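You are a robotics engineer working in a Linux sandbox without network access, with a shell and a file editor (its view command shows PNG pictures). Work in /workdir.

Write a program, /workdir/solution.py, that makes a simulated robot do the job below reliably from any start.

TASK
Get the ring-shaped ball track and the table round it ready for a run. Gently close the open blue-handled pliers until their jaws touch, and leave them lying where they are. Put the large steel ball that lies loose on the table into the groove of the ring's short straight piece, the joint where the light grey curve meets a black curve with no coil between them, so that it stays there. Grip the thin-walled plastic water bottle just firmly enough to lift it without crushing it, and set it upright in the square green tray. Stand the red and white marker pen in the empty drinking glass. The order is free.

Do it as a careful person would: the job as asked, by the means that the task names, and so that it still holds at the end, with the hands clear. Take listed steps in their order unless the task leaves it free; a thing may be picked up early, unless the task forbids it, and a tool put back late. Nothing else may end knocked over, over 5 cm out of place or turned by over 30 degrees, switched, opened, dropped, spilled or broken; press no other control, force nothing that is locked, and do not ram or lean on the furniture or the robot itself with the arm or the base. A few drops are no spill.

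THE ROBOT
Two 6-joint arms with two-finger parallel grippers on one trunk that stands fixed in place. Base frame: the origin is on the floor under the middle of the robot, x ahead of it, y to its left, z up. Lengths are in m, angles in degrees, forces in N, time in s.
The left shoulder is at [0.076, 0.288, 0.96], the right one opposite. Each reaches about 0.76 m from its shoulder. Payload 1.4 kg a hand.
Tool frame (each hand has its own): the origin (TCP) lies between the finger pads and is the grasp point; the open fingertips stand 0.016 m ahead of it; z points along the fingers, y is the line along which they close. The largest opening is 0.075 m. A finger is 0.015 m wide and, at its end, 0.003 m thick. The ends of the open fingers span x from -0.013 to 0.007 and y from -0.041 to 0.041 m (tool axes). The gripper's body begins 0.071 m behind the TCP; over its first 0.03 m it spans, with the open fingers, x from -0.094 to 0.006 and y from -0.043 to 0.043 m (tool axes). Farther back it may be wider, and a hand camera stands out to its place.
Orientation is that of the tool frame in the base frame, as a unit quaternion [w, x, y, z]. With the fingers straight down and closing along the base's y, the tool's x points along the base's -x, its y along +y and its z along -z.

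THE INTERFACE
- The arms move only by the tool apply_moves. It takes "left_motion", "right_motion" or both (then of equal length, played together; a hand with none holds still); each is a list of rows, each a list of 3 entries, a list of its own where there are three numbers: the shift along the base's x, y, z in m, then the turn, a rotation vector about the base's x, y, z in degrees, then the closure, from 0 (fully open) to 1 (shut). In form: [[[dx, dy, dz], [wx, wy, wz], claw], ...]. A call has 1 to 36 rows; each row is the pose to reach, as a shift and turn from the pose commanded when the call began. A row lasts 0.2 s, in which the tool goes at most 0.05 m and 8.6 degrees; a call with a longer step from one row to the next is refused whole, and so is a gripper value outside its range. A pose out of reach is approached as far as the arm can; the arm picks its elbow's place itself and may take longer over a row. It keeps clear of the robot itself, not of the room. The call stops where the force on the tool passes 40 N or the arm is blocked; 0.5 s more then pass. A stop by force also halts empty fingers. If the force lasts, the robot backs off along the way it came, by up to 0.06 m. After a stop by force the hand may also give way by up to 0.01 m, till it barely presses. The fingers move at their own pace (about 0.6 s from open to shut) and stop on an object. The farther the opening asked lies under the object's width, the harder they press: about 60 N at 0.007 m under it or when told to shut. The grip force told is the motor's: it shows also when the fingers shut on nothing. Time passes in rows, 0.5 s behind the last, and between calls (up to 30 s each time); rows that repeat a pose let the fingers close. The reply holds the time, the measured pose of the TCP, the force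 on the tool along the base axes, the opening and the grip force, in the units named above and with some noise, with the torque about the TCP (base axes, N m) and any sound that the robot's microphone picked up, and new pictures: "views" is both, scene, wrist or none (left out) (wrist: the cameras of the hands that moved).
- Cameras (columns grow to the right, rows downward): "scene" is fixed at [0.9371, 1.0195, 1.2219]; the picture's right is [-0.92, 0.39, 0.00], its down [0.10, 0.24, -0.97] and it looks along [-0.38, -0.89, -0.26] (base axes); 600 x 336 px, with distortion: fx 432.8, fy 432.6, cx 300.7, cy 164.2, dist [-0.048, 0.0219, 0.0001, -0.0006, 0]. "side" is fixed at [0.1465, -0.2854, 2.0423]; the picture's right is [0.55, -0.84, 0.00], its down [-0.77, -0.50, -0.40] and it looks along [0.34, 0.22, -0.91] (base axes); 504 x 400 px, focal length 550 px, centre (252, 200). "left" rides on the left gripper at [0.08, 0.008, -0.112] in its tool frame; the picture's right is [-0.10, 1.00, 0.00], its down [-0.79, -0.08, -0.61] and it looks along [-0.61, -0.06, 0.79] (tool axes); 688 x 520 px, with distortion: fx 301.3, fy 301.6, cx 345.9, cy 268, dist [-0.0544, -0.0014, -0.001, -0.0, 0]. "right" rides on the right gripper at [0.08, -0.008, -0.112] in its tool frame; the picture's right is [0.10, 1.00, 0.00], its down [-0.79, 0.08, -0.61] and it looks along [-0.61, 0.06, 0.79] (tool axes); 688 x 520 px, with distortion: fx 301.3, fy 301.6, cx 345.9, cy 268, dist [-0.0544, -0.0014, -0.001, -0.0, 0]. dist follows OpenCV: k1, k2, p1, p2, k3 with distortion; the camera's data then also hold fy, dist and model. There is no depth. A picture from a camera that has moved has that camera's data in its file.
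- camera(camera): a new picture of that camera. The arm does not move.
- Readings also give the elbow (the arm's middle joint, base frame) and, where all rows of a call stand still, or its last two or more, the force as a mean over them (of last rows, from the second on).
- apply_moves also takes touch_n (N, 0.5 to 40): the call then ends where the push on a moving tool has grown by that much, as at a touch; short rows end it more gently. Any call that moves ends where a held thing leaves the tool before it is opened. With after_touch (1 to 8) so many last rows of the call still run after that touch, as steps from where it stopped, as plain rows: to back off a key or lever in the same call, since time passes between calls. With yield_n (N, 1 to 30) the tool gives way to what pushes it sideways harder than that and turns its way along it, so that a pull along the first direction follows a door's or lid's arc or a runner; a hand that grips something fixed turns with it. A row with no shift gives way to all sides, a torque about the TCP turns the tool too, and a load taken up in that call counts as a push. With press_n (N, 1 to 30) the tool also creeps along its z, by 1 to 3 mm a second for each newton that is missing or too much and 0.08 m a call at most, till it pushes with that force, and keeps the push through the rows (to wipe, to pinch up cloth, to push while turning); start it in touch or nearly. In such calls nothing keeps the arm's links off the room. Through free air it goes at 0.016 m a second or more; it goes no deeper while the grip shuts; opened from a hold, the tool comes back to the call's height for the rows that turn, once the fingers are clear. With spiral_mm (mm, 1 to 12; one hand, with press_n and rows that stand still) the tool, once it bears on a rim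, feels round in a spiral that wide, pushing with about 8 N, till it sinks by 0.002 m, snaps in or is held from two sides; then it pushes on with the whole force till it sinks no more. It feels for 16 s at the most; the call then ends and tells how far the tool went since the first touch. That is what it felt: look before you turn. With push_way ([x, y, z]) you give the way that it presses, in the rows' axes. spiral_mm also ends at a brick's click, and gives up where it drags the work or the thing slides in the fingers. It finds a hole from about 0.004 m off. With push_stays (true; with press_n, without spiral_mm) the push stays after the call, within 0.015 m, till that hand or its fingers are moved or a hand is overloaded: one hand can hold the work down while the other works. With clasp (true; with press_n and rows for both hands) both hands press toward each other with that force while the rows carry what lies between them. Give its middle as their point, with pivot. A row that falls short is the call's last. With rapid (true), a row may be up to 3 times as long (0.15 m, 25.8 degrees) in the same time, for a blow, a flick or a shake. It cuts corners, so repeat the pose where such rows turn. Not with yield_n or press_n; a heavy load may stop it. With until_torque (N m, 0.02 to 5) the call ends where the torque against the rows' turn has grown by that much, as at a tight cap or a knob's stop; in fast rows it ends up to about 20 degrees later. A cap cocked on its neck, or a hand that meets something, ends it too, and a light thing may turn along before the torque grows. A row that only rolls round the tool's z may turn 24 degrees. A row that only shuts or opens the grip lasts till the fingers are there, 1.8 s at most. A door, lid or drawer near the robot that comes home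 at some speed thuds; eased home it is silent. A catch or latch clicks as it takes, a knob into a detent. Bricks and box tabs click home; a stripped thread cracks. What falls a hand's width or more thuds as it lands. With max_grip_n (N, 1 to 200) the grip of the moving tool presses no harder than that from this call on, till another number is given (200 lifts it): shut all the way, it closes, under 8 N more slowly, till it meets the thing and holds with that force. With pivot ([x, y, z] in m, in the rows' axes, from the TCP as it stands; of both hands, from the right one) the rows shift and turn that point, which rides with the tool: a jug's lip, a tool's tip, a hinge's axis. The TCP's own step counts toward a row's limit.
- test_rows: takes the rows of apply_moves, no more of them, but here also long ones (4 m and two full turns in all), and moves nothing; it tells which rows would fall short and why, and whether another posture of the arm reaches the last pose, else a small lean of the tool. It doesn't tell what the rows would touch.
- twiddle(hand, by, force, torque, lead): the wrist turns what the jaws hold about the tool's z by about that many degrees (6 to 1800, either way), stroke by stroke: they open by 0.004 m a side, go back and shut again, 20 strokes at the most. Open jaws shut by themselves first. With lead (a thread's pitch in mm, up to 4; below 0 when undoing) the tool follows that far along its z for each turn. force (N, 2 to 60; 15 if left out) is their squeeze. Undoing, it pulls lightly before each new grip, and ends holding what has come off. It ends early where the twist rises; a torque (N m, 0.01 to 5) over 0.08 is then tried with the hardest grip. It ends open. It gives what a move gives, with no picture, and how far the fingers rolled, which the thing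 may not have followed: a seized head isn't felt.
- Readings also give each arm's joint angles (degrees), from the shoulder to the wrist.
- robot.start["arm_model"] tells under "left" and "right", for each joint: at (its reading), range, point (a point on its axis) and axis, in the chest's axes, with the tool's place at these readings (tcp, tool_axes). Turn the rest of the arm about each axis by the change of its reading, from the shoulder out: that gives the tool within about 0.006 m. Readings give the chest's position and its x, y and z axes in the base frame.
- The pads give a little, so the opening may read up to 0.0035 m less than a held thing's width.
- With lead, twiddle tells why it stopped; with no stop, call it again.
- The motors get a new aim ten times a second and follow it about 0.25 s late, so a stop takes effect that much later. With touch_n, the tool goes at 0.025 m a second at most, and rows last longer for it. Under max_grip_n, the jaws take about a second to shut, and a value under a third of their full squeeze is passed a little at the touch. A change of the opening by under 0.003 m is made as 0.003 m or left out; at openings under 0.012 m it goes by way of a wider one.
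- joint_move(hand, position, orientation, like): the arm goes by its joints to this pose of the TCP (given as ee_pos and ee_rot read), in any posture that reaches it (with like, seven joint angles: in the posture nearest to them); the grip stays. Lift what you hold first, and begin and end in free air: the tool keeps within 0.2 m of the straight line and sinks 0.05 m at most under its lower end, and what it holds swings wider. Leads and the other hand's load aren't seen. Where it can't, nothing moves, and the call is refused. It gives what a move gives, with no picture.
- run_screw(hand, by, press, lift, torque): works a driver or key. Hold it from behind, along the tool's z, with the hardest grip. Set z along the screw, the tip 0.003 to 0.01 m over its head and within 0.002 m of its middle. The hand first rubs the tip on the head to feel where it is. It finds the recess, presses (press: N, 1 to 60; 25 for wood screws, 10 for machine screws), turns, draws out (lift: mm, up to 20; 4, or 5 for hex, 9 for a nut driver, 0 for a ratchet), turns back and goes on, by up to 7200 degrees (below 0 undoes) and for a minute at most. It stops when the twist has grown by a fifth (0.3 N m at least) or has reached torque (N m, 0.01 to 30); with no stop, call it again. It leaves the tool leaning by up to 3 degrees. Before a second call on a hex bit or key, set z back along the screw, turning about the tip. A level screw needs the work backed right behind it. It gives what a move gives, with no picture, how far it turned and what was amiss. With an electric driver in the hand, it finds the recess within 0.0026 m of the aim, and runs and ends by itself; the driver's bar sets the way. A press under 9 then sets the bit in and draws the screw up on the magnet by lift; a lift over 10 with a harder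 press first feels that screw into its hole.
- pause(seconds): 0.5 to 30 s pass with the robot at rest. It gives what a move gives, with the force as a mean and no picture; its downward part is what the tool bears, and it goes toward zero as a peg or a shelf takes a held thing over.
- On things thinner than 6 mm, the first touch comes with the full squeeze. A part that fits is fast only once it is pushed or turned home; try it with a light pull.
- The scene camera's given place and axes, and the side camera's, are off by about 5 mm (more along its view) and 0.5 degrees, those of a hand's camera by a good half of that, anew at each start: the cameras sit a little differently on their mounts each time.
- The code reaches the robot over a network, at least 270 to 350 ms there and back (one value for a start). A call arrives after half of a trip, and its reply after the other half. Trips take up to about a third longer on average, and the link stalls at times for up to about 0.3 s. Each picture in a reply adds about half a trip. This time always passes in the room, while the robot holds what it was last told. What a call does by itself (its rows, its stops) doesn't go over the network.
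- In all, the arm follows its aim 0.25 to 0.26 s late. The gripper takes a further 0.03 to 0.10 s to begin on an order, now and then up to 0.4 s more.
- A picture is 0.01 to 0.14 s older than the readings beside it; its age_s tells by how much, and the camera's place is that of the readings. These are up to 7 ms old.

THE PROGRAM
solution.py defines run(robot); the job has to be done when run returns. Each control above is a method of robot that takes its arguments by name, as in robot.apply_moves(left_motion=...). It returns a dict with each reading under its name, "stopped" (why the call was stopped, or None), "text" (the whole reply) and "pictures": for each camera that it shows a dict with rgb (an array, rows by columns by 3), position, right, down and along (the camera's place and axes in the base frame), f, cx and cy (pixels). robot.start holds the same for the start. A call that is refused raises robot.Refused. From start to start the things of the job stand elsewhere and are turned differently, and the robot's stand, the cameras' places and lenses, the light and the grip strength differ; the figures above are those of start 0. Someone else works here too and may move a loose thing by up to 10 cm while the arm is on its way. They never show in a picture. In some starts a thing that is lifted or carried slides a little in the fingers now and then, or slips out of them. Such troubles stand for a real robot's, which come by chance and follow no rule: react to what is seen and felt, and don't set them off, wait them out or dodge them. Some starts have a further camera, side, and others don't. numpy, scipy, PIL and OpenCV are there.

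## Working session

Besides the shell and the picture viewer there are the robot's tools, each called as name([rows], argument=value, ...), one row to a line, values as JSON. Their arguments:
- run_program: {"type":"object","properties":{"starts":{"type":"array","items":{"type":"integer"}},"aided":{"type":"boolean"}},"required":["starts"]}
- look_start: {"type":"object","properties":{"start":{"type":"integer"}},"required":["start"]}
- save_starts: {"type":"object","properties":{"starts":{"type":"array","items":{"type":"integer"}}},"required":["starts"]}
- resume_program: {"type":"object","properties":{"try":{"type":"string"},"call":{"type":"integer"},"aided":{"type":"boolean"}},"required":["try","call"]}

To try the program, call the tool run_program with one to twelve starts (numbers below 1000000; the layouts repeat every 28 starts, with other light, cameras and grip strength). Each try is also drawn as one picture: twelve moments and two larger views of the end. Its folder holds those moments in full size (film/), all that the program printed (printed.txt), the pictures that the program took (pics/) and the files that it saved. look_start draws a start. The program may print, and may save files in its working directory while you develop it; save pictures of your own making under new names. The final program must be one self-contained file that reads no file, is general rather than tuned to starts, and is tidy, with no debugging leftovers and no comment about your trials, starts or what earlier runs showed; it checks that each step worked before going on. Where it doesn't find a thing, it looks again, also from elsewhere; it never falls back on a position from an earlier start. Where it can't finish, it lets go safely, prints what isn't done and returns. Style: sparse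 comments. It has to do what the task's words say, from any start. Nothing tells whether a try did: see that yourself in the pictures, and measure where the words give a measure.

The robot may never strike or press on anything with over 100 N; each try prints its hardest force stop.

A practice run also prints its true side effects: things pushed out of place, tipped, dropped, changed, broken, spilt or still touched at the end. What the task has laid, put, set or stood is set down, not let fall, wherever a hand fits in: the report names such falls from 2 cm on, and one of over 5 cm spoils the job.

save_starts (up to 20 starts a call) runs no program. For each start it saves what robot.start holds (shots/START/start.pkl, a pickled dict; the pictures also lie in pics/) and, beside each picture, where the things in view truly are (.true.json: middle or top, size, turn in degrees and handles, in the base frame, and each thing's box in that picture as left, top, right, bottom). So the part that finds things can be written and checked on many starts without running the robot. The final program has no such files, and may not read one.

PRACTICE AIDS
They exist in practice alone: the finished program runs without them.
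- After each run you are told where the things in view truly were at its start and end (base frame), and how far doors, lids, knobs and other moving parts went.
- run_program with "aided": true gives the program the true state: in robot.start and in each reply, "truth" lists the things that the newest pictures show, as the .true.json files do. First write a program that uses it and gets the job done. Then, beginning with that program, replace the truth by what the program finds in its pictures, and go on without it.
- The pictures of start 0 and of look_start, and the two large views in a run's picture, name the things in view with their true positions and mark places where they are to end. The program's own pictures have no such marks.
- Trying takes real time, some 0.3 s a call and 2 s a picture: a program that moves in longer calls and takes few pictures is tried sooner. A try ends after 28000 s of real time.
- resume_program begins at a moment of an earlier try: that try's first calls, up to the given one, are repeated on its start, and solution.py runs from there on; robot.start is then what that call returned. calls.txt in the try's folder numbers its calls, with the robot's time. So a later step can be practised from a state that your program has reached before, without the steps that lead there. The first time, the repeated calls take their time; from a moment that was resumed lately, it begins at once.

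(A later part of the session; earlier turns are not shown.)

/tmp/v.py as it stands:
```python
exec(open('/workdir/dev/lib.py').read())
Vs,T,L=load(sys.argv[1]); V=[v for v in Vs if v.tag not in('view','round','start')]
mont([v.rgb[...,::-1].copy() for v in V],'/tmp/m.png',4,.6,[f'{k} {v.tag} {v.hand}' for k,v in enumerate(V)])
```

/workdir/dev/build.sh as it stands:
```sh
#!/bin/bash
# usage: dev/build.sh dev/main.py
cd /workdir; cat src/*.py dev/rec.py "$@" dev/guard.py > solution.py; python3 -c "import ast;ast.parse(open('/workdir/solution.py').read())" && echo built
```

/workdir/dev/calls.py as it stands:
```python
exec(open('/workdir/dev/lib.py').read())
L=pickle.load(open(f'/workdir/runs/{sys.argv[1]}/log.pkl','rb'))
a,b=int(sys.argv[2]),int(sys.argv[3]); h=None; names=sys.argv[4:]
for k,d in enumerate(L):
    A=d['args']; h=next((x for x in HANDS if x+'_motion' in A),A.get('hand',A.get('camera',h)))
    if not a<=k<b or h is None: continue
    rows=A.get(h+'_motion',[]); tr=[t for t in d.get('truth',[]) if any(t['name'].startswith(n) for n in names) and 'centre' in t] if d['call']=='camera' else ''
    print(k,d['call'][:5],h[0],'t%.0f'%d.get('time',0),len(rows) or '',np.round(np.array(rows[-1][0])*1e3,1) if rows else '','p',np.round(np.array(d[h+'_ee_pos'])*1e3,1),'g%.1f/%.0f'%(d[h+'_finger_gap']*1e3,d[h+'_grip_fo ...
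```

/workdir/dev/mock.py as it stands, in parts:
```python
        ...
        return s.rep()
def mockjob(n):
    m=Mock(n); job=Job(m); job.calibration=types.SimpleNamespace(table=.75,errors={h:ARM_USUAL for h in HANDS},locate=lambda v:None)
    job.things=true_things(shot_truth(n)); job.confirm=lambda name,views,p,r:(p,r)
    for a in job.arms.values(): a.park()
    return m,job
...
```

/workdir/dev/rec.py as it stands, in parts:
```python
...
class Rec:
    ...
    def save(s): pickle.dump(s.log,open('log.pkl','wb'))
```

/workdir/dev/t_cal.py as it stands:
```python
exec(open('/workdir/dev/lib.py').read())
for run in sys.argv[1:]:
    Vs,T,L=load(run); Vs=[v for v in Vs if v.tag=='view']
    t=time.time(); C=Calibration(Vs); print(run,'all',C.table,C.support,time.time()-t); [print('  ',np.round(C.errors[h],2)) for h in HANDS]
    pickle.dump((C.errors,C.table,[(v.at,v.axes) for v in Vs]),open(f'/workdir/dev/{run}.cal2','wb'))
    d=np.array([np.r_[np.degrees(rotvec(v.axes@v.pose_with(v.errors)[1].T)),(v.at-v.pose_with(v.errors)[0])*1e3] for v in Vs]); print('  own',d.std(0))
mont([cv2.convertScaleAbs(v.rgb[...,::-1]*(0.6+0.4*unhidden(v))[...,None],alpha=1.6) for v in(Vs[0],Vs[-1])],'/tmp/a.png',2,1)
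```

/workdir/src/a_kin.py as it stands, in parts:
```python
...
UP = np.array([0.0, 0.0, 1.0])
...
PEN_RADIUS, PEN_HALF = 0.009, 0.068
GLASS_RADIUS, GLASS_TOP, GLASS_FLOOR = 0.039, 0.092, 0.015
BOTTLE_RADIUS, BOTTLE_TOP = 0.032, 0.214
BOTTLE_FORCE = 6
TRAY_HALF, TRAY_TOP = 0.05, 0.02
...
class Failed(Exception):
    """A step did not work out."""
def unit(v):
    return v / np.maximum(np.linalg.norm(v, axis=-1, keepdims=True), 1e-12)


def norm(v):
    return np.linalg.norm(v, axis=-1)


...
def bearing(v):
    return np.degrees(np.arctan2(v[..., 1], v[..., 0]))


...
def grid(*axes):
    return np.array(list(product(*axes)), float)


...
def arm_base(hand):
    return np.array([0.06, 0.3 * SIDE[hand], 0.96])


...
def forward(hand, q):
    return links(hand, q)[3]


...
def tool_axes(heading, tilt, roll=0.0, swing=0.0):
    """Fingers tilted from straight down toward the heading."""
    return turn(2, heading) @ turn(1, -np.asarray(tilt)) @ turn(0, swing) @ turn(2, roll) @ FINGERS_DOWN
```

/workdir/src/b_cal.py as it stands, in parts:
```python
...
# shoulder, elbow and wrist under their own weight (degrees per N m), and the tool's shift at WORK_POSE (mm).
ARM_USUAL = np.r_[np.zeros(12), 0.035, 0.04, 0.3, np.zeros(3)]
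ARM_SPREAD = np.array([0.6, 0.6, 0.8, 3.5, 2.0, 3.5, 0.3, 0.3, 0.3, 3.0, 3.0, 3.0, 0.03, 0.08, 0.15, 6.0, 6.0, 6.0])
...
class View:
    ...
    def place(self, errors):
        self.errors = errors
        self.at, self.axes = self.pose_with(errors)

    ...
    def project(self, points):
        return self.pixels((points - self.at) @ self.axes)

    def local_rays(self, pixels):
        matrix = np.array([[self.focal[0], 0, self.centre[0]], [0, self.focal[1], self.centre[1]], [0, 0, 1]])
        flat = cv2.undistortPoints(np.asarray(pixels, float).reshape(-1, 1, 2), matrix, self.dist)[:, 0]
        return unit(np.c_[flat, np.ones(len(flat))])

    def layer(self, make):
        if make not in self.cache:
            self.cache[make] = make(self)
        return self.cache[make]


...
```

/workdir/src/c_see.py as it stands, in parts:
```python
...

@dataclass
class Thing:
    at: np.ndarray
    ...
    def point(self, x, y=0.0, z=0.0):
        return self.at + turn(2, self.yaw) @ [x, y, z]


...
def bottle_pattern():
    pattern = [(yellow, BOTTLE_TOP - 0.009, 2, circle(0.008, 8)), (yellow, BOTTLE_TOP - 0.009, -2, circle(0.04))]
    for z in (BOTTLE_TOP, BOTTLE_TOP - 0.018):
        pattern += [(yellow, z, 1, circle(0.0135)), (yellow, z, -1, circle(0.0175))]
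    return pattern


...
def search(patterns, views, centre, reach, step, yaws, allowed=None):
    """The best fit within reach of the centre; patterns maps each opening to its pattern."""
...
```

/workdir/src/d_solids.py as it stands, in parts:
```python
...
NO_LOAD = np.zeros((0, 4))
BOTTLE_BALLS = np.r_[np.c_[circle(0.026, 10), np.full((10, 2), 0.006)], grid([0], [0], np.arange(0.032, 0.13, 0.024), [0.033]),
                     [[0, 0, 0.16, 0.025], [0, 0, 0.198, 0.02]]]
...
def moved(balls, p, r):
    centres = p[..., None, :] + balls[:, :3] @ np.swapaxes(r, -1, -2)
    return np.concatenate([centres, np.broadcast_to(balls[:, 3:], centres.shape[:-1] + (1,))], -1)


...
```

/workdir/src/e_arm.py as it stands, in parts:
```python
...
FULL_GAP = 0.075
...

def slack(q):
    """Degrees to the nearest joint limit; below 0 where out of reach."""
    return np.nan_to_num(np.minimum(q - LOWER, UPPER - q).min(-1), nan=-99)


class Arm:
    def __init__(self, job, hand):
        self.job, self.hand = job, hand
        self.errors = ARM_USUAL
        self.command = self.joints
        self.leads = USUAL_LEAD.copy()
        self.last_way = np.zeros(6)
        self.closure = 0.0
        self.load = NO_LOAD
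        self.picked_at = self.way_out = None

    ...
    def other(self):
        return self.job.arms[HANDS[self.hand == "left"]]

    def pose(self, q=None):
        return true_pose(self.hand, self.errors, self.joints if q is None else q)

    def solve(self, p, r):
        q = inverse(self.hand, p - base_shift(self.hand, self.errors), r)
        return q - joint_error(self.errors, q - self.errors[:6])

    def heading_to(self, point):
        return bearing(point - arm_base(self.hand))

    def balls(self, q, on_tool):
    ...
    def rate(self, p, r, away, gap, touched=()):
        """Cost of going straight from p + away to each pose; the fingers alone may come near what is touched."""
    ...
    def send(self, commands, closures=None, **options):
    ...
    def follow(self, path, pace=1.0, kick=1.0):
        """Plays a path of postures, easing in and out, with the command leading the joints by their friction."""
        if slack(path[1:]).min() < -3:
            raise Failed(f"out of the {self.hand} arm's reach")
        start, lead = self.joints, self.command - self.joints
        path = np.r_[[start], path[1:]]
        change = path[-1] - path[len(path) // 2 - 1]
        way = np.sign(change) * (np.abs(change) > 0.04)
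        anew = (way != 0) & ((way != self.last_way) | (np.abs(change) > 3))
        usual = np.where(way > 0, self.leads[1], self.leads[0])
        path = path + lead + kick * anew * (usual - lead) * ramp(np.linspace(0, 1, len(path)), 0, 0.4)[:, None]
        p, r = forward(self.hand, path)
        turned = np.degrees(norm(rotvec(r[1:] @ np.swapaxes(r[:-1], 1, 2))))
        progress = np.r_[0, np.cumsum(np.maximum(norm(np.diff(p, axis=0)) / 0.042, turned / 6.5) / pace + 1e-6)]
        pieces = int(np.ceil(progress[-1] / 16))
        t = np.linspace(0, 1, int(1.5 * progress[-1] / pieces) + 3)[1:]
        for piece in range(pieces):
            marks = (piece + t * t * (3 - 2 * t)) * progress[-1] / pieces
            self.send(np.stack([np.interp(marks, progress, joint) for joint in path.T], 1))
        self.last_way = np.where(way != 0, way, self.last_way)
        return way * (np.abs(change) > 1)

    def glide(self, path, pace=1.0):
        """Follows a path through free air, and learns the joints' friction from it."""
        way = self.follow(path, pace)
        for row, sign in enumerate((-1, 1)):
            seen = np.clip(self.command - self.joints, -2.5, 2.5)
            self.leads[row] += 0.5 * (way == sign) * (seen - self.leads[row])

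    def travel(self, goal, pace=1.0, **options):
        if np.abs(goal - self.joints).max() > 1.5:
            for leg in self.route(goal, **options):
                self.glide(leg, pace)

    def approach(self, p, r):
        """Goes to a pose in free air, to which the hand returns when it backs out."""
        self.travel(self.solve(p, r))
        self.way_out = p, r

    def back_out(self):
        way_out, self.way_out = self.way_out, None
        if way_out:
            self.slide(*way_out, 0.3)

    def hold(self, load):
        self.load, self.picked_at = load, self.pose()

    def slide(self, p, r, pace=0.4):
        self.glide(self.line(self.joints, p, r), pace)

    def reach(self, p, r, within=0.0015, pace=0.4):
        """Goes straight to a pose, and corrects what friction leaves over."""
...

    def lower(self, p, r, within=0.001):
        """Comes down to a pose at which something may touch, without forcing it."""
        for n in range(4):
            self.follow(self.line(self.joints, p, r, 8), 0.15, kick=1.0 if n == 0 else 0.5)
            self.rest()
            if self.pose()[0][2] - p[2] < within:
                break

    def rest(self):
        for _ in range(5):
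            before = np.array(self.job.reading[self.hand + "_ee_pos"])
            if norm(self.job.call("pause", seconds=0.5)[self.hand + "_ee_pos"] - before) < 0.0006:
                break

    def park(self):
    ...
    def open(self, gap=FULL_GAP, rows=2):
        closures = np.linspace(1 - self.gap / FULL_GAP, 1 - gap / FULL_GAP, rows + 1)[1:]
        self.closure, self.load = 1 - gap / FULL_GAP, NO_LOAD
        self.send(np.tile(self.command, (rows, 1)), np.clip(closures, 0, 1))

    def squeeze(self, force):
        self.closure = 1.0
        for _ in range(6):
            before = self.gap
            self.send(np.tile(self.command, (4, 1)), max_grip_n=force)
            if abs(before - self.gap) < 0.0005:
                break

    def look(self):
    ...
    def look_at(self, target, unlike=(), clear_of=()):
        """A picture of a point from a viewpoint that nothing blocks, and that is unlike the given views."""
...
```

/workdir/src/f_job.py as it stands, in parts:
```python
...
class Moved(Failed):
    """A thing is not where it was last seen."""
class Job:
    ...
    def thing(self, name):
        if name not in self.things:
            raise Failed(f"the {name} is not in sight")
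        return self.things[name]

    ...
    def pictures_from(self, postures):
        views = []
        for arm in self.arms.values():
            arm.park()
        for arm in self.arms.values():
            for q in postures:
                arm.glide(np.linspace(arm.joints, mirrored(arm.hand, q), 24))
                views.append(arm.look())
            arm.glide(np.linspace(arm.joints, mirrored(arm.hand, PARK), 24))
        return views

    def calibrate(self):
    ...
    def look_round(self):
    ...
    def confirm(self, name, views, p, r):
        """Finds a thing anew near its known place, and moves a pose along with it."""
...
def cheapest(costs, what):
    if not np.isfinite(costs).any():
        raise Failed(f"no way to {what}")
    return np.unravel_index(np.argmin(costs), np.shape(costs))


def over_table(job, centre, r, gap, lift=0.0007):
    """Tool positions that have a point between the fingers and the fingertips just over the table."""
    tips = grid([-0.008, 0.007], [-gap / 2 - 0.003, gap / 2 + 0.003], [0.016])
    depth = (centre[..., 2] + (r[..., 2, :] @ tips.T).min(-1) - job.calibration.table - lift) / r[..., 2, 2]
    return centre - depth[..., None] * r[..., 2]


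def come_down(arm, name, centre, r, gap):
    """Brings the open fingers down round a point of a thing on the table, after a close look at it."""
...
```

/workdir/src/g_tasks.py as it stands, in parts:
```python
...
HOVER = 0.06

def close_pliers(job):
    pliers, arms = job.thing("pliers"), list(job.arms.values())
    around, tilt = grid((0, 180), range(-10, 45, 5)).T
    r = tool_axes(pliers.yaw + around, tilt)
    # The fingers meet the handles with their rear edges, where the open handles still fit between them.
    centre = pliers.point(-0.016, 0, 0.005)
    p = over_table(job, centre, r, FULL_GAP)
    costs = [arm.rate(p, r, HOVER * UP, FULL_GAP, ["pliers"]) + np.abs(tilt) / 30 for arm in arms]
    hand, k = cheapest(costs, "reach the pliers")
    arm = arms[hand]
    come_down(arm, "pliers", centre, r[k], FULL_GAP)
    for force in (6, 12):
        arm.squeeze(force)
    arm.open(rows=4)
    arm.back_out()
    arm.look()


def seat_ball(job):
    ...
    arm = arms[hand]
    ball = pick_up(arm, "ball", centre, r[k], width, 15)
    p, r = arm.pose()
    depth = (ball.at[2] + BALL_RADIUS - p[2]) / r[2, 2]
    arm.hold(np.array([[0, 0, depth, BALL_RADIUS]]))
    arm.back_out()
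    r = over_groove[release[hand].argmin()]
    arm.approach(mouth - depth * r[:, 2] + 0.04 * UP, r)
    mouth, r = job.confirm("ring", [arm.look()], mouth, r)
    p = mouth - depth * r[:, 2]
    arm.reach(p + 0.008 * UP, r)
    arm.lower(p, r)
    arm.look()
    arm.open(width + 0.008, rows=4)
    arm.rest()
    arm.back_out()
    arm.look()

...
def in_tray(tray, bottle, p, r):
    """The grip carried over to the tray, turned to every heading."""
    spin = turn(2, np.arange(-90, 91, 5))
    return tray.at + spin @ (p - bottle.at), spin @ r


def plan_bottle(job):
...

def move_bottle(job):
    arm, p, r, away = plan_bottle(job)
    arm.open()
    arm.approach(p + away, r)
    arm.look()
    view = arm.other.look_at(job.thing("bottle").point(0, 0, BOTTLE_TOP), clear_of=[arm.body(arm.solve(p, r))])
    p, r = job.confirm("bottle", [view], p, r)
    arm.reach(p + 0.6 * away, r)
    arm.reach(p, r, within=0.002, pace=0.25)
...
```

```bash
cd /workdir; export OMP_NUM_THREADS=1; (python3 dev/t_cal.py 006_start0 008_start2 008_start5 008_start6 008_start7 011_start1 > /tmp/c1.txt; python3 dev/t_see.py 006_start0 008_start2 008_start5 008_start6 008_start7 011_start1 >> /tmp/c1.txt) & (python3 dev/t_cal.py 008_start11 008_start16 008_start17 008_start18 008_start21 > /tmp/c2.txt;  python3 dev/t_see.py 008_start11 008_start16 008_start17 008_start18 008_start21 >> /tmp/c2.txt); wait; cat /tmp/c1.txt /tmp/c2.txt | grep -v own | cut -c1-200
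```

```text
006_start0 all 0.7497926197897805 855.6167753641662 7.63027811050415
   [-0.02  0.43  0.41 -0.29 -0.58  6.44 -0.2  -0.33  0.06  0.93  0.56 -0.55  0.05  0.15  0.23  0.84  1.83 -2.35]
   [ 0.07  0.79  1.04 -3.29 -1.47 -2.89  0.37 -0.18 -0.16 -1.97  2.91  3.34  0.03  0.04  0.2  -0.84 -1.83  2.35]
008_start2 all 0.7502497152626546 1366.3874761023806 7.764119386672974
   [ 0.09  0.27  0.9  -2.32 -0.94  0.86  0.15 -0.09  0.02 -2.06  0.47  4.18  0.03  0.05  0.24 -0.04  3.26  0.63]
   [-0.08  0.23  0.88  0.23 -1.54  0.98  0.17 -0.28 -0.03 -1.51  1.25  4.22  0.04  0.08  0.21  0.04 -3.26 -0.63]
008_start5 all 0.7490551817605451 1286.1653654896165 7.743126153945923
   [-0.07  0.7   0.6  -0.09  1.77 -3.48  0.04 -0.11 -0.25  4.02 -0.52 -3.5  -0.    0.13  0.33  0.08  2.84 -0.21]
   [ 0.07  0.32  1.06 -2.82  0.54  0.29  0.15  0.13 -0.19 -2.14  1.4   2.94  0.03  0.04  0.16 -0.08 -2.84  0.21]
008_start6 all 0.7445726311361915 844.1466974458277 8.270563125610352
   [ 0.32  0.31  0.99 -4.74 -1.48  1.8  -0.09 -0.13  0.04 -1.63  1.74  1.72  0.01  0.05  0.17  0.13  1.06  1.24]
   [-0.29  0.52  1.23 -3.28 -0.69  4.53 -0.02 -0.37 -0.12  3.8   1.78 -0.79  0.04  0.03  0.21 -0.13 -1.06 -1.24]
008_start7 all 0.7489922301345352 796.8919629623234 7.3664162158966064
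   [-0.23  0.21  0.73  2.63  1.94 -2.61  0.21 -0.29  0.06  4.19 -1.95  0.79  0.04  0.08  0.28 -0.18  3.45 -3.16]
   [ 0.21  0.32  0.68 -2.5  -1.25  0.95  0.01 -0.11 -0.01  3.86 -2.88 -4.78  0.03  0.05  0.26  0.18 -3.45  3.16]
011_start1 all 0.7482396911526791 824.947939192135 6.626101016998291
   [ 0.33 -0.2   0.55  2.01 -0.5   0.8   0.01 -0.43 -0.11 -2.3  -0.02  2.33  0.03  0.1   0.25  0.96  4.1  -1.4 ]
   [-0.29 -0.03  0.9  -1.7   1.14  2.74  0.16 -0.32  0.2  -1.92  1.35  5.41  0.04  0.08  0.12 -0.96 -4.1   1.4 ]
006_start0 scale 1.0021 rot -0.31 shift (-4.7+2.9j) [2.3, 2.7, 3.4, 3.7, 4.0, 4.6, 5.0]
     ring:0.77(0.5,-0.2,0.2) tray:0.50(-0.9,2.1,0.2) bottle:0.61(3.1,0.8) glass:0.31(-1.1,-1.3) pen:0.60(-1.8,1.2,-1.3) pliers:0.74(-0.2,0.7,-0.8,o24) ball:0.71(0.5,1.0)
008_start2 scale 0.9972 rot -0.03 shift (-5-1.2j) [1.6, 2.0, 2.5, 2.6, 3.0, 3.5, 3.9]
     ring:0.73(-0.4,-0.8,-0.0) tray:0.55(-1.1,1.3,-0.5) bottle:0.68(1.5,-0.0) glass:0.63(-1.1,-0.4) pen:0.72(0.5,1.9,-1.0) pliers:0.72(0.1,-0.2,-0.5,o24) ball:0.79(-0.3,-0.6)
008_start5 scale 1.0015 rot -0.33 shift (-4.4+0.9j) [1.6, 1.9, 2.4, 2.6, 2.9, 3.4, 3.8]
     ring:0.76(-1.6,0.5,0.2) tray:0.51(-1.3,1.3,0.2) bottle:0.59(1.2,0.7) glass:0.58(-0.6,-0.0) pen:0.65(-1.2,0.8,-0.3) pliers:0.77(0.3,0.5,0.2,o24) ball:0.75(0.4,0.4)
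008_start6 scale 0.9953 rot 0.16 shift (-6.1+0.1j) [1.5, 1.8, 2.3, 2.5, 2.7, 3.2, 3.6]
     ring:0.69(-1.6,-0.2,0.7) tray:0.53(-0.1,1.2,-0.3) bottle:0.57(1.3,1.0) glass:0.60(-1.0,-0.1) pen:0.58(-2.5,1.4,-0.8) pliers:0.77(-0.5,0.5,-0.3,o24) ball:0.71(0.3,0.4)
008_start7 scale 0.9967 rot -0.21 shift (-5.7+2.6j) [1.4, 1.8, 2.2, 2.4, 2.7, 3.2, 3.6]
     ring:0.74(-1.4,-0.6,0.3) tray:0.51(-1.6,1.3,0.3) bottle:0.61(1.3,0.2) glass:0.49(-1.3,-0.4) pen:0.64(-1.7,1.1,-0.2) pliers:0.76(-0.1,0.2,-0.7,o24) ball:0.75(0.0,0.5)
011_start1 scale 0.9937 rot -0.06 shift (-3.3+2.2j) [1.4, 1.7, 2.2, 2.3, 2.7, 3.2, 3.4]
     ring:0.76(-2.4,0.1,0.4) tray:0.49(-0.5,2.0,0.4) bottle:0.58(1.9,-0.1) glass:0.59(-0.8,-0.2) pen:0.68(-0.5,0.5,-1.1) pliers:0.73(1.0,-0.0,-0.6,o24) ball:0.76(0.6,-0.4)
008_start11 all 0.7472525814724684 849.6301170424392 7.8524086475372314
   [-0.07  0.01  0.34 -2.6   0.61  1.77 -0.25 -0.17  0.06  3.03 -1.55 -3.6   0.02  0.14  0.33  1.61  1.19  1.07]
   [ 0.17  0.22  0.86 -1.98 -1.12  3.05  0.06 -0.24 -0.19 -0.27  1.11 -1.37  0.04  0.07  0.29 -1.61 -1.19 -1.07]
008_start16 all 0.7483719028662659 1049.7964048588888 7.939267635345459
   [-0.   -0.03  0.73 -0.77  0.89 -0.5   0.02 -0.44  0.24 -1.72 -1.58 -0.88  0.01  0.09  0.32 -0.24  2.74 -0.1 ]
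   [-0.01  0.1   0.7  -1.68 -0.04  1.12  0.    0.12 -0.19  0.16  2.28  1.06  0.03  0.09  0.26  0.24 -2.74  0.1 ]
008_start17 all 0.7479604225381445 768.3451027344512 7.585771799087524
   [ 0.19 -0.06  1.03  0.38  0.58 -3.15 -0.16 -0.27 -0.27  2.54 -2.06 -0.8   0.01  0.09  0.24 -0.65  2.39 -2.01]
   [-0.24  0.32 -0.13 -3.35 -0.03 -3.55 -0.27  0.06 -0.16 -3.26  1.23  5.48  0.04  0.07  0.29  0.65 -2.39  2.01]
008_start18 all 0.7476529455536401 985.2335056658868 7.729677200317383
   [ 0.08  0.3   0.33 -2.93 -2.29 -2.37 -0.27  0.02  0.18  0.19 -1.01  0.02  0.03  0.06  0.25  2.02  1.17  0.31]
   [ 0.04  0.11  0.26 -0.06 -3.66 -0.49 -0.01 -0.12 -0.32 -1.39  1.9  -0.16  0.03  0.1   0.31 -2.02 -1.17 -0.31]
008_start21 all 0.7502383247435114 694.0535943395719 7.793691158294678
   [ 0.01 -0.05  0.35 -0.51 -0.83  1.97  0.05 -0.26  0.03 -0.88 -2.13  3.84  0.03  0.11  0.33  2.31  4.63  0.48]
   [ 0.15  0.37  1.18  2.16 -1.85  0.3  -0.13 -0.25  0.09  1.56  2.57  0.95  0.02  0.01  0.2  -2.31 -4.63 -0.48]
008_start11 scale 0.9989 rot -0.00 shift (-3.1-0.7j) [2.5, 2.9, 3.6, 3.9, 4.2, 4.8, 5.2]
     ring:0.78(-1.1,-0.6,0.5) tray:0.49(-0.5,1.9,0.5) bottle:0.60(2.3,0.8) glass:0.38(-0.7,-0.9) pen:0.64(-0.5,0.7,-0.5) pliers:0.76(0.7,-0.7,-0.5,o24) ball:0.77(0.8,0.0)
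008_start16 scale 0.9948 rot 0.09 shift (-4-0.5j) [1.5, 1.9, 2.4, 2.6, 2.9, 3.4, 3.8]
     ring:0.74(-3.5,-1.1,0.6) tray:0.51(-0.7,0.8,0.6) bottle:0.65(1.5,0.8) glass:0.63(-0.6,-0.7) pen:0.61(0.4,1.7,-0.9) pliers:0.76(1.0,-0.7,0.1,o24) ball:0.70(0.1,-0.7)
008_start17 scale 1.0003 rot -0.35 shift (-2.6+3.7j) [1.6, 1.9, 2.4, 2.6, 2.9, 3.5, 3.9]
     ring:0.75(-0.9,-0.8,0.2) tray:0.49(-0.9,2.7,0.2) bottle:0.61(1.7,0.5) glass:0.47(-0.9,-0.8) pen:0.62(1.1,0.8,-0.3) pliers:0.75(0.1,-1.0,-0.8,o24) ball:0.78(0.8,0.1)
008_start18 scale 1.0035 rot 0.80 shift (-2.1+1.9j) [1.6, 1.9, 2.4, 2.6, 2.9, 3.5, 3.8]
     ring:0.71(-1.0,0.1,0.8) tray:0.49(-0.8,1.4,0.3) bottle:0.61(2.4,0.8) glass:0.37(-0.5,-0.8) pen:0.61(-0.2,0.8,-0.7) pliers:0.76(0.1,-0.4,0.3,o24) ball:0.77(0.6,-0.5)
008_start21 scale 1.0122 rot 0.10 shift (-3.4-0.2j) [1.6, 1.9, 2.4, 2.6, 2.9, 3.4, 3.8]
     ring:0.69(0.6,1.9,0.1) tray:0.50(-1.4,-0.0,-0.4) bottle:0.51(-2.2,0.8) glass:0.57(2.0,0.2) pen:0.69(-0.9,1.7,0.1) pliers:0.77(-0.7,-1.1,-0.4,o24) ball:0.75(0.5,1.1)
```

```bash
cd /workdir; cat > dev/ed.py <<'E'
def sub(f,a,b):
    p='/workdir/src/'+f; s=open(p).read(); assert s.count(a)==1,(f,s.count(a),a[:60]); open(p,'w').write(s.replace(a,b))
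def redef(f,name,new):
    import re
    p='/workdir/src/'+f; s=open(p).read(); m=re.search(r'^( *)def '+name+r'\(',s,re.M); ind=m.group(1)
    e=re.compile(r'\n+(?= {0,%d}\S)'%len(ind)).search(s,s.index('\n',m.end())); end=e.start() if e else len(s.rstrip())
    open(p,'w').write(s[:m.start()]+new.strip('\n')+s[end:])
E
cat > /tmp/e.py <<'E'
exec(open('/workdir/dev/ed.py').read())
sub('a_kin.py','GLASS_FLOOR = 0.039, 0.092, 0.015','GLASS_FLOOR = 0.039, 0.092, 0.011')
sub('a_kin.py','BOTTLE_TOP = 0.032, 0.214\nBOTTLE_FORCE = 6','BOTTLE_TOP, LID_RADIUS = 0.032, 0.216, 0.016\nBOTTLE_WEIGHT, BOTTLE_FORCE = 2.8, 6')
sub('b_cal.py','ARM_USUAL = np.r_[np.zeros(12), 0.035, 0.04, 0.3, np.zeros(3)]','ARM_USUAL = np.r_[np.zeros(12), 0.03, 0.08, 0.25, np.zeros(3)]')
sub('c_see.py','BOTTLE_TOP - 0.018):','BOTTLE_TOP - 0.02):')
sub('c_see.py','''@dataclass
class Kind:''','''def spot(view, layer, point, radius):
    """The ray to the patch of a layer that is the size of a ball of this radius and lies near the point."""
    size = radius * view.focal[0] / norm(point - view.at)
    _, _, stats, middles = cv2.connectedComponentsWithStats((view.layer(layer) * view.layer(unhidden) > 0.5).astype(np.uint8))
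    misses = np.where(np.abs(np.log(stats[:, 4] / (np.pi * size**2))) < 1, norm(middles - view.project(point)), np.inf)
    return view.axes @ view.local_rays(middles[misses.argmin()])[0] if misses.min() < 1.5 * size else None


@dataclass
class Kind:''')
sub('e_arm.py','''

def slack(q):''','''GIVE = np.array([0.72, 0.72, 0.72, 5, 5, 5])  # degrees per N m


def slack(q):''')
sub('e_arm.py','self.load = NO_LOAD\n        self.picked_at','self.load, self.weight = NO_LOAD, 0.0\n        self.picked_at')
sub('e_arm.py','''    def heading_to(self, point):
        return bearing(point - arm_base(self.hand))
''','''    def sag(self, q):
        """How far the command has to lead the joints for each newton that hangs on the tool."""
        rise = forward(self.hand, q[..., None, :] + 0.01 * np.eye(6))[0][..., 2] - forward(self.hand, q)[0][..., 2:]
        return GIVE * np.degrees(rise / 0.01)

    def lead(self):
        return self.command - self.joints - self.weight * self.sag(self.joints)
''')
sub('e_arm.py','start, lead = self.joints, self.command - self.joints\n        path = np.r_[[start], path[1:]]','lead, path = self.lead(), np.r_[[self.joints], path[1:]]')
sub('e_arm.py','path = path + lead + kick * anew','path = path + self.weight * self.sag(path) + lead\n        path += kick * anew')
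sub('e_arm.py','np.clip(self.command - self.joints, -2.5, 2.5)','np.clip(self.lead(), -2.5, 2.5)')
sub('e_arm.py','''    def slide(self, p, r, pace=0.4):''','''    def bear(self, weight):
        """Takes up a weight, or hands it over to what it stands on."""
        self.send(np.linspace(self.command, self.command + (weight - self.weight) * self.sag(self.joints), 13)[1:])
        self.weight = weight

    def slide(self, p, r, pace=0.4):''')
sub('e_arm.py','def lower(self, p, r, within=0.001):','def lower(self, p, r, within=0.0012):')
sub('f_job.py','lift=0.0007','lift=0.002')
redef('g_tasks.py','close_pliers','''
def close_pliers(job):
    """Pinches the jaws: squeezing the slanted handles would drive the pliers out of their place."""
    pliers, arms = job.thing("pliers"), list(job.arms.values())
    around, tilt = grid((0, 180), range(-30, 45, 5)).T
    r = tool_axes(pliers.yaw + around, tilt)
    centre, gap = pliers.point(0.024, 0, 0.005), 0.038
    p = over_table(job, centre, r, gap)
    costs = [arm.rate(p, r, HOVER * UP, gap, ["pliers"]) + np.abs(tilt) / 30 for arm in arms]
    hand, k = cheapest(costs, "reach the pliers")
    arm = arms[hand]
    come_down(arm, "pliers", centre, r[k], gap)
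    arm.squeeze(5)
    arm.open(arm.gap + 0.016, rows=4)
    arm.back_out()
    arm.look()
''')
sub('g_tasks.py','''    mouth, r = job.confirm("ring", [arm.look()], mouth, r)
''','''    arm.look()
''')
redef('g_tasks.py','move_bottle','''
def centre_on_lid(arm, bottle):
    """How far the bottle stands beside its known place, as the hand in front of it sees it."""
    view, lid = arm.look(), bottle.point(0, 0, BOTTLE_TOP - 0.01)
    ray = spot(view, yellow, lid, LID_RADIUS - 0.002)
    if ray is not None:
        off, ahead = view.at + ray * (lid[2] - view.at[2]) / ray[2] - lid, unit(ray * [1, 1, 0])
        print('   lid off', off, off @ ahead)
        if norm(off) < 0.02:
            return off - (off @ ahead) * ahead
    raise Moved("the bottle is not where it was")


def move_bottle(job):
    arm, p, r, away = plan_bottle(job)
    arm.open()
    arm.approach(p + away, r)
    aside = centre_on_lid(arm, job.thing("bottle"))
    job.thing("bottle").at += aside
    p = p + aside
    for share in (0.6, 0.3, 0):
        arm.reach(p + share * away, r, within=0.002, pace=0.2)
    arm.squeeze(BOTTLE_FORCE)
    if not 2 * BOTTLE_RADIUS - 0.01 < arm.gap < 2 * BOTTLE_RADIUS + 0.004:
        raise Failed("the fingers missed the bottle")
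    bottle = job.things.pop("bottle")
    p, r = arm.pose()
    arm.hold(moved(BOTTLE_BALLS, r.T @ (bottle.at - p), r.T))
    arm.bear(BOTTLE_WEIGHT)
    arm.reach(p + 0.04 * UP, r, within=0.004, pace=0.2)
    p, r = in_tray(job.thing("tray"), bottle, p, r)
    back = -0.06 * unit(r[..., 2] * [1, 1, 0])
    k, = cheapest(np.maximum(arm.rate(p, r, back, FULL_GAP), arm.rate(p, r, 0.04 * UP, FULL_GAP))
                  + norm(r[..., 2] - arm.pose()[1][:, 2]) / 2, "reach the tray")
    p, r, back = p[k], r[k], back[k]
    arm.travel(arm.solve(p + 0.04 * UP, r), pace=0.35, straight=True, safe=0.015)
    arm.other.look_at(job.thing("tray").at)
    arm.reach(p + 0.028 * UP, r, within=0.003, pace=0.2)
    arm.lower(p, r, within=0.004)
    arm.bear(0)
    arm.rest()
    arm.open(rows=4)
    arm.rest()
    arm.way_out = arm.pose()[0] + back, r
    arm.back_out()
    arm.other.look()
''')
E
python3 /tmp/e.py; cat > dev/y2.py <<'E'
WATCHDOG=1200
def run(robot):
    import traceback
    b=Rec(robot); job=Job(b)
    try:
        b.tag='view'; job.calibrate(); print('support',round(job.calibration.support),'table',round(job.calibration.table,4))
        pickle.dump((job.calibration.errors,job.calibration.table,[(v.at,v.axes) for v in job.calibration.views]),open('cal.pkl','wb'))
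        b.tag='round'; job.look_round(); print({k:round(t.score,2) for k,t in job.things.items()})
        for task in (close_pliers,seat_ball,move_bottle,stand_pen):
            b.tag=task.__name__; n=len(b.log)
            try:
                task(job); print(b.tag,'ok',n,len(b.log))
                if task==move_bottle: job.things['bottle']=Thing(job.things['tray'].at)
            except Failed as e:
                print(b.tag,'FAILED',e,n,len(b.log))
                for a in job.arms.values():
                    a.open(); a.back_out()
            for a in job.arms.values(): a.park()
        b.tag='round'; job.look_round(); print({k:round(t.score,2) for k,t in job.things.items()})
    except Exception: traceback.print_exc()
    finally: b.save()
E
sed -i 's/^def mockjob(n):/centre_on_lid=lambda arm,b: np.zeros(3)\ndef mockjob(n):/' dev/mock.py; OMP_NUM_THREADS=1 python3 dev/mock.py all 2 4 5 | cut -c1-100; dev/build.sh dev/y2.py
```

```text
2 pliers ok calls 19 rows 75 0.1s
2 ball ok calls 34 rows 148 0.8s
   pen plan right 1.0 0.108 0.0 -10.0 2.02
2 pen ok calls 33 rows 226 3.3s
   bottle plan right 0.36 [0.    0.    0.112] [ 0.8529  0.4924 -0.1736]
2 bottle ok calls 43 rows 229 2.3s
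4 pliers ok calls 15 rows 72 0.1s
4 ball ok calls 31 rows 102 0.4s
   pen plan right -1.0 0.108 0.0 0.0 1.19
4 pen ok calls 31 rows 186 3.3s
   bottle plan right 0.43 [0.    0.    0.112] [ 0.9811  0.0858 -0.1736]
4 bottle ok calls 44 rows 222 2.2s
5 pliers ok calls 15 rows 75 0.1s
5 ball ok calls 29 rows 121 0.7s
   pen plan right -1.0 0.108 0.0 -10.0 2.02
5 pen ok calls 34 rows 199 2.8s
   bottle plan right 0.36 [0.    0.    0.112] [ 0.7544  0.633  -0.1736]
5 bottle ok calls 42 rows 225 2.2s
built
```

run_program(starts=[2,4,5], aided=true)

```text
start 2: the program ran to its end; ended at 593 s after 265 calls; force stops 0; side effects: none; picture: runs/012_start2/film.png
truly, at the start (base frame, m): pliers handle middle [0.339, -0.009, 0.755], turned to 25.0 degrees (shut 0.0, open 30.0); large steel ball middle [0.5, 0.095, 0.759], turned -144.0 degrees; straight track groove top [0.584, 0.192, 0.791], turned -10.0 degrees; water bottle middle [0.668, -0.209, 0.856], turned -46.0 degrees; pin tray top [0.53, -0.163, 0.752], turned -135.0 degrees; marker pen middle [0.474, 0.036, 0.759], turned -46.0 degrees; rinsing glass middle [0.598, 0.04, 0.796], turned -179.0 degrees; steel ball middle [0.443, 0.376, 0.798], turned -135.0 degrees; speckled track curve middle [0.483, 0.266, 0.787], turned -135.0 degrees; taped coil middle [0.446, 0.4, 0.789], turned -98.0 degrees; coil lead middle [0.412, 0.424, 0.796]; sensor wire middle [0.51, 0.366, 0.791]; jumper wire middle [0.586, 0.385, 0.796]; jumper wire middle [0.598, 0.368, 0.799]; pin tray middle [0.53, -0.163, 0.76], turned -135.0 degrees; jumper wire middle [0.601, 0.38, 0.791]
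truly, at the end (base frame, m): pliers handle middle [0.339, 0.004, 0.755], turned to -0.0 degrees (shut 0.0, open 30.0); large steel ball middle [0.581, 0.191, 0.809], turned -20.0 degrees; straight track groove top [0.584, 0.189, 0.791], turned -9.0 degrees; water bottle middle [0.532, -0.165, 0.858], turned -37.0 degrees; pin tray top [0.53, -0.163, 0.752], turned -135.0 degrees; marker pen middle [0.61, 0.037, 0.822], turned 144.0 degrees; rinsing glass middle [0.597, 0.04, 0.796], turned -179.0 degrees; coil lead middle [0.412, 0.424, 0.796]; steel ball middle [0.443, 0.376, 0.798], turned -135.0 degrees; taped coil middle [0.446, 0.4, 0.789], turned -98.0 degrees; lid middle [0.532, -0.165, 0.962], turned -37.0 degrees; speckled track curve middle [0.483, 0.266, 0.787], turned -135.0 degrees; charcoal track curve middle [0.525, 0.519, 0.783], turned -135.0 degrees; sensor wire middle [0.39, 0.597, 0.754]; sensor wire middle [0.398, 0.597, 0.755]; jumper wire middle [0.586, 0.385, 0.796]
truly, parts that move: pliers handle turns from 0 (shut) to 30 (open) degrees: 25 at the start, -0 to 25 on the way, -0 at the end; tare button slides from 0 (shut) to 2 (open) mm: -0 at the start, -0 to -0 on the way, -0 at the end; scale power button slides from 0 (shut) to 2 (open) mm: -0 at the start, -0 to -0 on the way, -0 at the end
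support 1391 table 0.7494
{'ring': 0.67, 'tray': 0.59, 'bottle': 0.68, 'glass': 0.83, 'pen': 0.76, 'pliers': 0.77, 'ball': 0.84}
close_pliers ok 74 94
seat_ball ok 97 138
   bottle plan right 0.36 [0.    0.    0.112] [ 0.85286853  0.49240388 -0.17364818]
   lid off [-0.0135064  -0.00555645  0.        ] -0.014377437159443542
move_bottle ok 141 183
   pen plan right 1.0 0.108 0.0 -10.0 2.02
stand_pen ok 188 239
{'ring': 0.71, 'tray': 0.38, 'bottle': 0.54, 'glass': 0.69, 'pen': 0.42, 'pliers': 0.62}

start 4: the program ran to its end; ended at 604 s after 276 calls; force stops 0; side effects: none; picture: runs/012_start4/film.png
truly, at the start (base frame, m): pliers handle middle [0.409, -0.009, 0.755], turned to 25.0 degrees (shut 0.0, open 30.0); large steel ball middle [0.59, 0.12, 0.759], turned -32.0 degrees; straight track groove top [0.655, 0.192, 0.791], turned -10.0 degrees; water bottle middle [0.754, -0.043, 0.856], turned 29.0 degrees; pin tray top [0.601, -0.163, 0.752], turned -135.0 degrees; marker pen middle [0.462, -0.076, 0.759], turned -40.0 degrees; rinsing glass middle [0.666, 0.048, 0.796], turned -145.0 degrees; pin tray middle [0.601, -0.163, 0.76], turned -135.0 degrees; long-nose pliers middle [0.446, 0.021, 0.755], turned -45.0 degrees; speckled track curve middle [0.554, 0.266, 0.787], turned -135.0 degrees; steel ball middle [0.514, 0.376, 0.798], turned -135.0 degrees; coil lead middle [0.483, 0.424, 0.796]; lid middle [0.754, -0.043, 0.96], turned 29.0 degrees
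truly, at the end (base frame, m): pliers handle middle [0.41, 0.003, 0.755], turned to -0.0 degrees (shut 0.0, open 30.0); large steel ball middle [0.653, 0.192, 0.809], turned -35.0 degrees; straight track groove top [0.655, 0.19, 0.791], turned -9.0 degrees; water bottle middle [0.612, -0.165, 0.858], turned 28.0 degrees; pin tray top [0.601, -0.163, 0.752], turned -135.0 degrees; marker pen middle [0.677, 0.048, 0.822], turned 165.0 degrees; rinsing glass middle [0.666, 0.048, 0.796], turned -146.0 degrees; coil lead middle [0.483, 0.424, 0.796]; steel ball middle [0.514, 0.376, 0.798], turned -135.0 degrees; taped coil middle [0.517, 0.4, 0.789], turned -98.0 degrees; sensor wire middle [0.581, 0.379, 0.792]; sensor wire middle [0.581, 0.366, 0.791]; speckled track curve middle [0.554, 0.266, 0.787], turned -135.0 degrees; sensor wire middle [0.46, 0.597, 0.754]; sensor wire middle [0.468, 0.597, 0.755]; lid middle [0.612, -0.165, 0.962], turned 28.0 degrees
truly, parts that move: pliers handle turns from 0 (shut) to 30 (open) degrees: 25 at the start, -0 to 25 on the way, -0 at the end; tare button slides from 0 (shut) to 2 (open) mm: -0 at the start, -0 to -0 on the way, -0 at the end; scale power button slides from 0 (shut) to 2 (open) mm: -0 at the start, -0 to -0 on the way, -0 at the end
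support 822 table 0.7474
{'ring': 0.87, 'tray': 0.57, 'bottle': 0.52, 'glass': 0.76, 'pen': 0.81, 'pliers': 0.77, 'ball': 0.74}
close_pliers ok 77 96
seat_ball ok 99 135
   bottle plan right 0.42 [0.    0.    0.112] [ 0.98106026  0.08583165 -0.17364818]
   lid off [-0.00223815 -0.00179332  0.        ] -0.0023985902722342962
move_bottle ok 138 194
   pen plan right 1.0 0.095 0.0 0.0 2.24
stand_pen ok 199 250
{'ring': 0.86, 'tray': 0.39, 'bottle': 0.75, 'glass': 0.7, 'pen': 0.53, 'pliers': 0.64}

start 5: the program ran to its end; ended at 536 s after 234 calls; force stops 0; side effects: none; picture: runs/012_start5/film.png
truly, at the start (base frame, m): pliers handle middle [0.374, 0.027, 0.755], turned to 25.0 degrees (shut 0.0, open 30.0); large steel ball middle [0.53, 0.16, 0.759], turned 2.0 degrees; straight track groove top [0.62, 0.227, 0.791], turned -10.0 degrees; water bottle middle [0.753, -0.1, 0.856], turned -116.0 degrees; pin tray top [0.566, -0.127, 0.752], turned -135.0 degrees; marker pen middle [0.506, 0.046, 0.759], turned 138.0 degrees; rinsing glass middle [0.686, 0.055, 0.796], turned -140.0 degrees; long-nose pliers middle [0.41, 0.057, 0.755], turned -45.0 degrees; speckled track curve middle [0.518, 0.301, 0.787], turned -135.0 degrees; steel ball middle [0.478, 0.411, 0.798], turned -135.0 degrees; coil lead middle [0.448, 0.459, 0.796]; taped coil middle [0.482, 0.435, 0.789], turned -98.0 degrees; sensor wire middle [0.545, 0.402, 0.791]; straight track piece middle [0.619, 0.223, 0.781], turned -10.0 degrees; pin tray middle [0.566, -0.127, 0.76], turned -135.0 degrees; sensor wire middle [0.546, 0.414, 0.792]
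truly, at the end (base frame, m): pliers handle middle [0.374, 0.027, 0.755], turned to 25.0 degrees (shut 0.0, open 30.0); large steel ball middle [0.616, 0.225, 0.809], turned 110.0 degrees; straight track groove top [0.619, 0.223, 0.791], turned -9.0 degrees; water bottle middle [0.75, -0.098, 0.856], turned -118.0 degrees; pin tray top [0.566, -0.127, 0.752], turned -135.0 degrees; marker pen middle [0.692, 0.065, 0.822], turned 67.0 degrees; rinsing glass middle [0.686, 0.055, 0.796], turned -139.0 degrees; coil lead middle [0.448, 0.459, 0.796]; steel ball middle [0.478, 0.411, 0.798], turned -135.0 degrees; taped coil middle [0.482, 0.435, 0.789], turned -98.0 degrees; sensor wire middle [0.545, 0.402, 0.791]; sensor wire middle [0.546, 0.414, 0.792]; speckled track curve middle [0.518, 0.301, 0.787], turned -135.0 degrees; sensor wire middle [0.425, 0.632, 0.754]; sensor wire middle [0.433, 0.632, 0.755]; charcoal track curve middle [0.56, 0.554, 0.783], turned -135.0 degrees
truly, parts that move: pliers handle turns from 0 (shut) to 30 (open) degrees: 25 at the start, 25 to 25 on the way, 25 at the end; tare button slides from 0 (shut) to 2 (open) mm: -0 at the start, -0 to -0 on the way, -0 at the end; scale power button slides from 0 (shut) to 2 (open) mm: -0 at the start, -0 to -0 on the way, -0 at the end
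support 1247 table 0.7474
{'ring': 0.8, 'tray': 0.6, 'bottle': 0.65, 'glass': 0.8, 'pen': 0.71, 'pliers': 0.77, 'ball': 0.77}
close_pliers FAILED the pliers is not where it was 76 81
seat_ball ok 88 130
   bottle plan right 0.36 [0.    0.    0.112] [ 0.75440651  0.63302222 -0.17364818]
   lid off [-0.01117319 -0.00684194  0.        ] -0.012833423961861132
move_bottle FAILED the right arm stopped: stopped in row 8 (right hand): the held thing left the tool; the commanded pose is now the measured one 133 151
   pen plan right -1.0 0.108 0.0 -10.0 2.02
stand_pen ok 157 208
{'ring': 0.79, 'tray': 0.61, 'bottle': 0.64, 'glass': 0.72, 'pliers': 0.77}
```

```bash
cd /workdir; sed -i "s/ if d\['call'\]=='camera' else ''//; s/ and 'centre' in t\]/]/; s/(t\['centre'\],t.get('tilt',t.get('now')))/(t.get('centre',t.get('top')),t.get('now',t.get('tilt',t.get('yaw'))))/; s/if not a<=k<b or h is None: continue/if not a<=k<b or h is None or d['call']=='pause': continue/" dev/calls.py; python3 dev/calls.py 012_start2 116 139 large 'straight track g'; python3 dev/calls.py 012_start5 133 152 water;  python3 dev/calls.py 012_start2 80 95 'pliers h'; python3 /tmp/v.py 012_start2
```

```text
116 apply l t272 16 [38.1 20.3  7. ] p [540.2 110.3 845.1] g16.8/9 F [ 1 -1  1]  [([0.538, 0.11, 0.837], 19), ([0.584, 0.192, 0.791], -10.0)] 
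117 apply l t276 16 [49.7  1.8 51. ] p [590.4 112.4 894. ] g16.8/10 F [1 0 0]  [([0.589, 0.109, 0.889], 29), ([0.584, 0.192, 0.791], -10.0)] 
118 apply l t278 5 [-14.3  79.5 -37.4] p [577.4 189.5 858.7] g16.8/10 F [-6  0  0]  [([0.577, 0.187, 0.854], 22), ([0.584, 0.192, 0.791], -10.0)] 
121 camer l t0   p [576.2 190.  853.8] g16.8/10 F [-1  1  0]  [([0.575, 0.187, 0.849], 21), ([0.584, 0.192, 0.791], -10.0)] 
122 apply l t283 4 [ 10.1   5.4 -11.4] p [584.1 194.8 842.4] g16.8/10 F [2 1 0]  [([0.583, 0.191, 0.838], 23), ([0.584, 0.192, 0.791], -10.0)] 
124 apply l t286 4 [ -4.9  -1.7 -16.1] p [581.7 194.9 830.3] g16.8/10 F [ 4 -2  0]  [([0.581, 0.192, 0.825], 22), ([0.584, 0.192, 0.791], -10.0)] 
126 apply l t289 2 [-1.5 -4.5 -1.1] p [579.8 193.5 828.8] g16.8/10 F [-14   0  -1]  [([0.579, 0.191, 0.824], 22), ([0.584, 0.192, 0.791], -10.0)] 
129 apply l t293 5 [ -1.3   6.3 -13.1] p [579.9 194.2 821.3] g16.8/10 F [-2 -1  0]  [([0.579, 0.192, 0.817], 22), ([0.584, 0.19, 0.791], -10.0)] 
132 camer l t0   p [580.  194.2 821.3] g16.8/9 F [-3  0  2]  [([0.579, 0.192, 0.817], 22), ([0.584, 0.19, 0.791], -10.0)] 
133 apply l t299 4 [0. 0. 0.] p [580.4 192.9 823. ] g26.7/0 F [-2  0  2]  [([0.58, 0.193, 0.816], 23), ([0.584, 0.192, 0.791], -9.0)] 
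135 apply l t302 6 [ 1.1 -3.7 39.2] p [580.3 193.7 853. ] g26.7/0 F [-5  0 -1]  [([0.581, 0.191, 0.809], 61), ([0.584, 0.189, 0.791], -9.0)] 
137 camer l t0   p [580.3 193.7 853.1] g26.7/0 F [-4  0 -2]  [([0.581, 0.191, 0.809], 61), ([0.584, 0.189, 0.791], -9.0)] 
138 apply l t309 16 [-265.   201.7  183.2] p [ 320.   395.1 1035.1] g26.7/0 F [3 0 2]  [([0.581, 0.191, 0.809], 61), ([0.584, 0.189, 0.791], -9.0)] 
133 apply r t306 2 [0. 0. 0.] p [ 316.7 -393.  1031.4] g75.0/0 F [0 0 0]  [([0.753, -0.1, 0.856], 0)] 
134 apply r t312 23 [ 389.8  251.8 -176.1] p [ 706.1 -145.6  858.8] g75.0/0 F [-5  0  2]  [([0.753, -0.1, 0.856], 0)] 
136 camer r t0   p [ 706.1 -145.5  858.9] g75.0/0 F [-5  0  3]  [([0.753, -0.1, 0.856], 0)] 
137 apply r t316 7 [19.5 21.2 -3.9] p [ 726.9 -122.8  858.2] g75.0/0 F [-8 -2  2]  [([0.753, -0.1, 0.856], 0)] 
139 apply r t320 5 [16.7 13.6  1.2] p [ 743.9 -109.6  859.7] g75.0/0 F [-8 -2  2]  [([0.753, -0.1, 0.856], 0)] 
141 apply r t323 5 [16.7 14.3  1.1] p [761.5 -95.8 862.1] g75.0/0 F [-8 -2  2]  [([0.753, -0.1, 0.856], 0)] 
143 apply r t326 2 [-2.4  0.4 -6.3] p [760.3 -93.6 858.7] g75.0/0 F [4 0 1]  [([0.753, -0.1, 0.856], 0)] 
145 apply r t328 3 [ 2.7 -3.8 13.2] p [760.6 -95.6 858.7] g75.0/0 F [ 4  0 -1]  [([0.753, -0.1, 0.856], 0)] 
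147 apply r t332 4 [0. 0. 0.] p [760.6 -96.5 858.2] g61.7/10 F [-1  0  0]  [([0.753, -0.099, 0.857], 0)] 
148 apply r t334 4 [0. 0. 0.] p [760.6 -96.5 858.2] g61.7/9 F [-1  0  0]  [([0.753, -0.099, 0.857], 0)] 
149 apply r t337 12 [ 7.8  2.  35.6] p [761.3 -96.7 860.3] g61.7/10 F [ 9  1 -5]  [([0.753, -0.099, 0.857], 0)] 
150 apply r t340 9 [-1.6 -0.5 42.3] p [766.4 -94.7 922. ] g48.3/0 F [7 2 0] stopped in row 8 (right hand): the held thing left the tool; the commanded pose is now the measured one [([0.75, -0.098, 0.857], 0)] 
151 apply l t342 2 [0. 0. 0.] p [ 318.1  393.  1032.3] g74.8/0 F [0 0 1]  [([0.752, -0.1, 0.857], 2)] 
81 apply r t202 3 [ 4.  -2.2  6.6] p [408.5 -10.5 792.1] g38.1/0 F [-1 -2  0]  [([0.339, -0.009, 0.755], 25.0)] 
83 apply r t205 2 [-3.5  0.5 -1.9] p [406.3  -9.8 790.4] g38.1/0 F [3 2 0]  [([0.339, -0.009, 0.755], 25.0)] 
85 apply r t209 9 [ -0.8  -4.5 -29.4] p [406.4 -12.1 768.4] g38.1/0 F [0 0 2]  [([0.339, -0.009, 0.755], 25.0)] 
87 apply r t214 4 [0. 0. 0.] p [404.6 -13.4 768. ] g9.3/25 F [-4 -3  2]  [([0.339, 0.004, 0.755], -0.0)] 
88 apply r t215 4 [0. 0. 0.] p [404.6 -13.4 768. ] g9.3/26 F [-4 -2  3]  [([0.339, 0.004, 0.755], -0.0)] 
89 apply r t217 4 [0. 0. 0.] p [405.3 -15.5 768.1] g25.2/0 F [ 0 -1  3]  [([0.339, 0.004, 0.755], -0.0)] 
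90 apply r t220 10 [-1.7  0.5 72.1] p [399.8 -17.4 824.6] g25.2/0 F [ 0  0 -2]  [([0.339, 0.004, 0.755], -0.0)] 
93 camer r t0   p [400.  -17.  825.2] g25.2/0 F [ 2  1 -3]  [([0.339, 0.004, 0.755], -0.0)] 
94 joint l t224   p [ 316.8  394.1 1032.4] g75.0/0 F [0 0 2]  [([0.339, 0.004, 0.755], -0.0)] 
```

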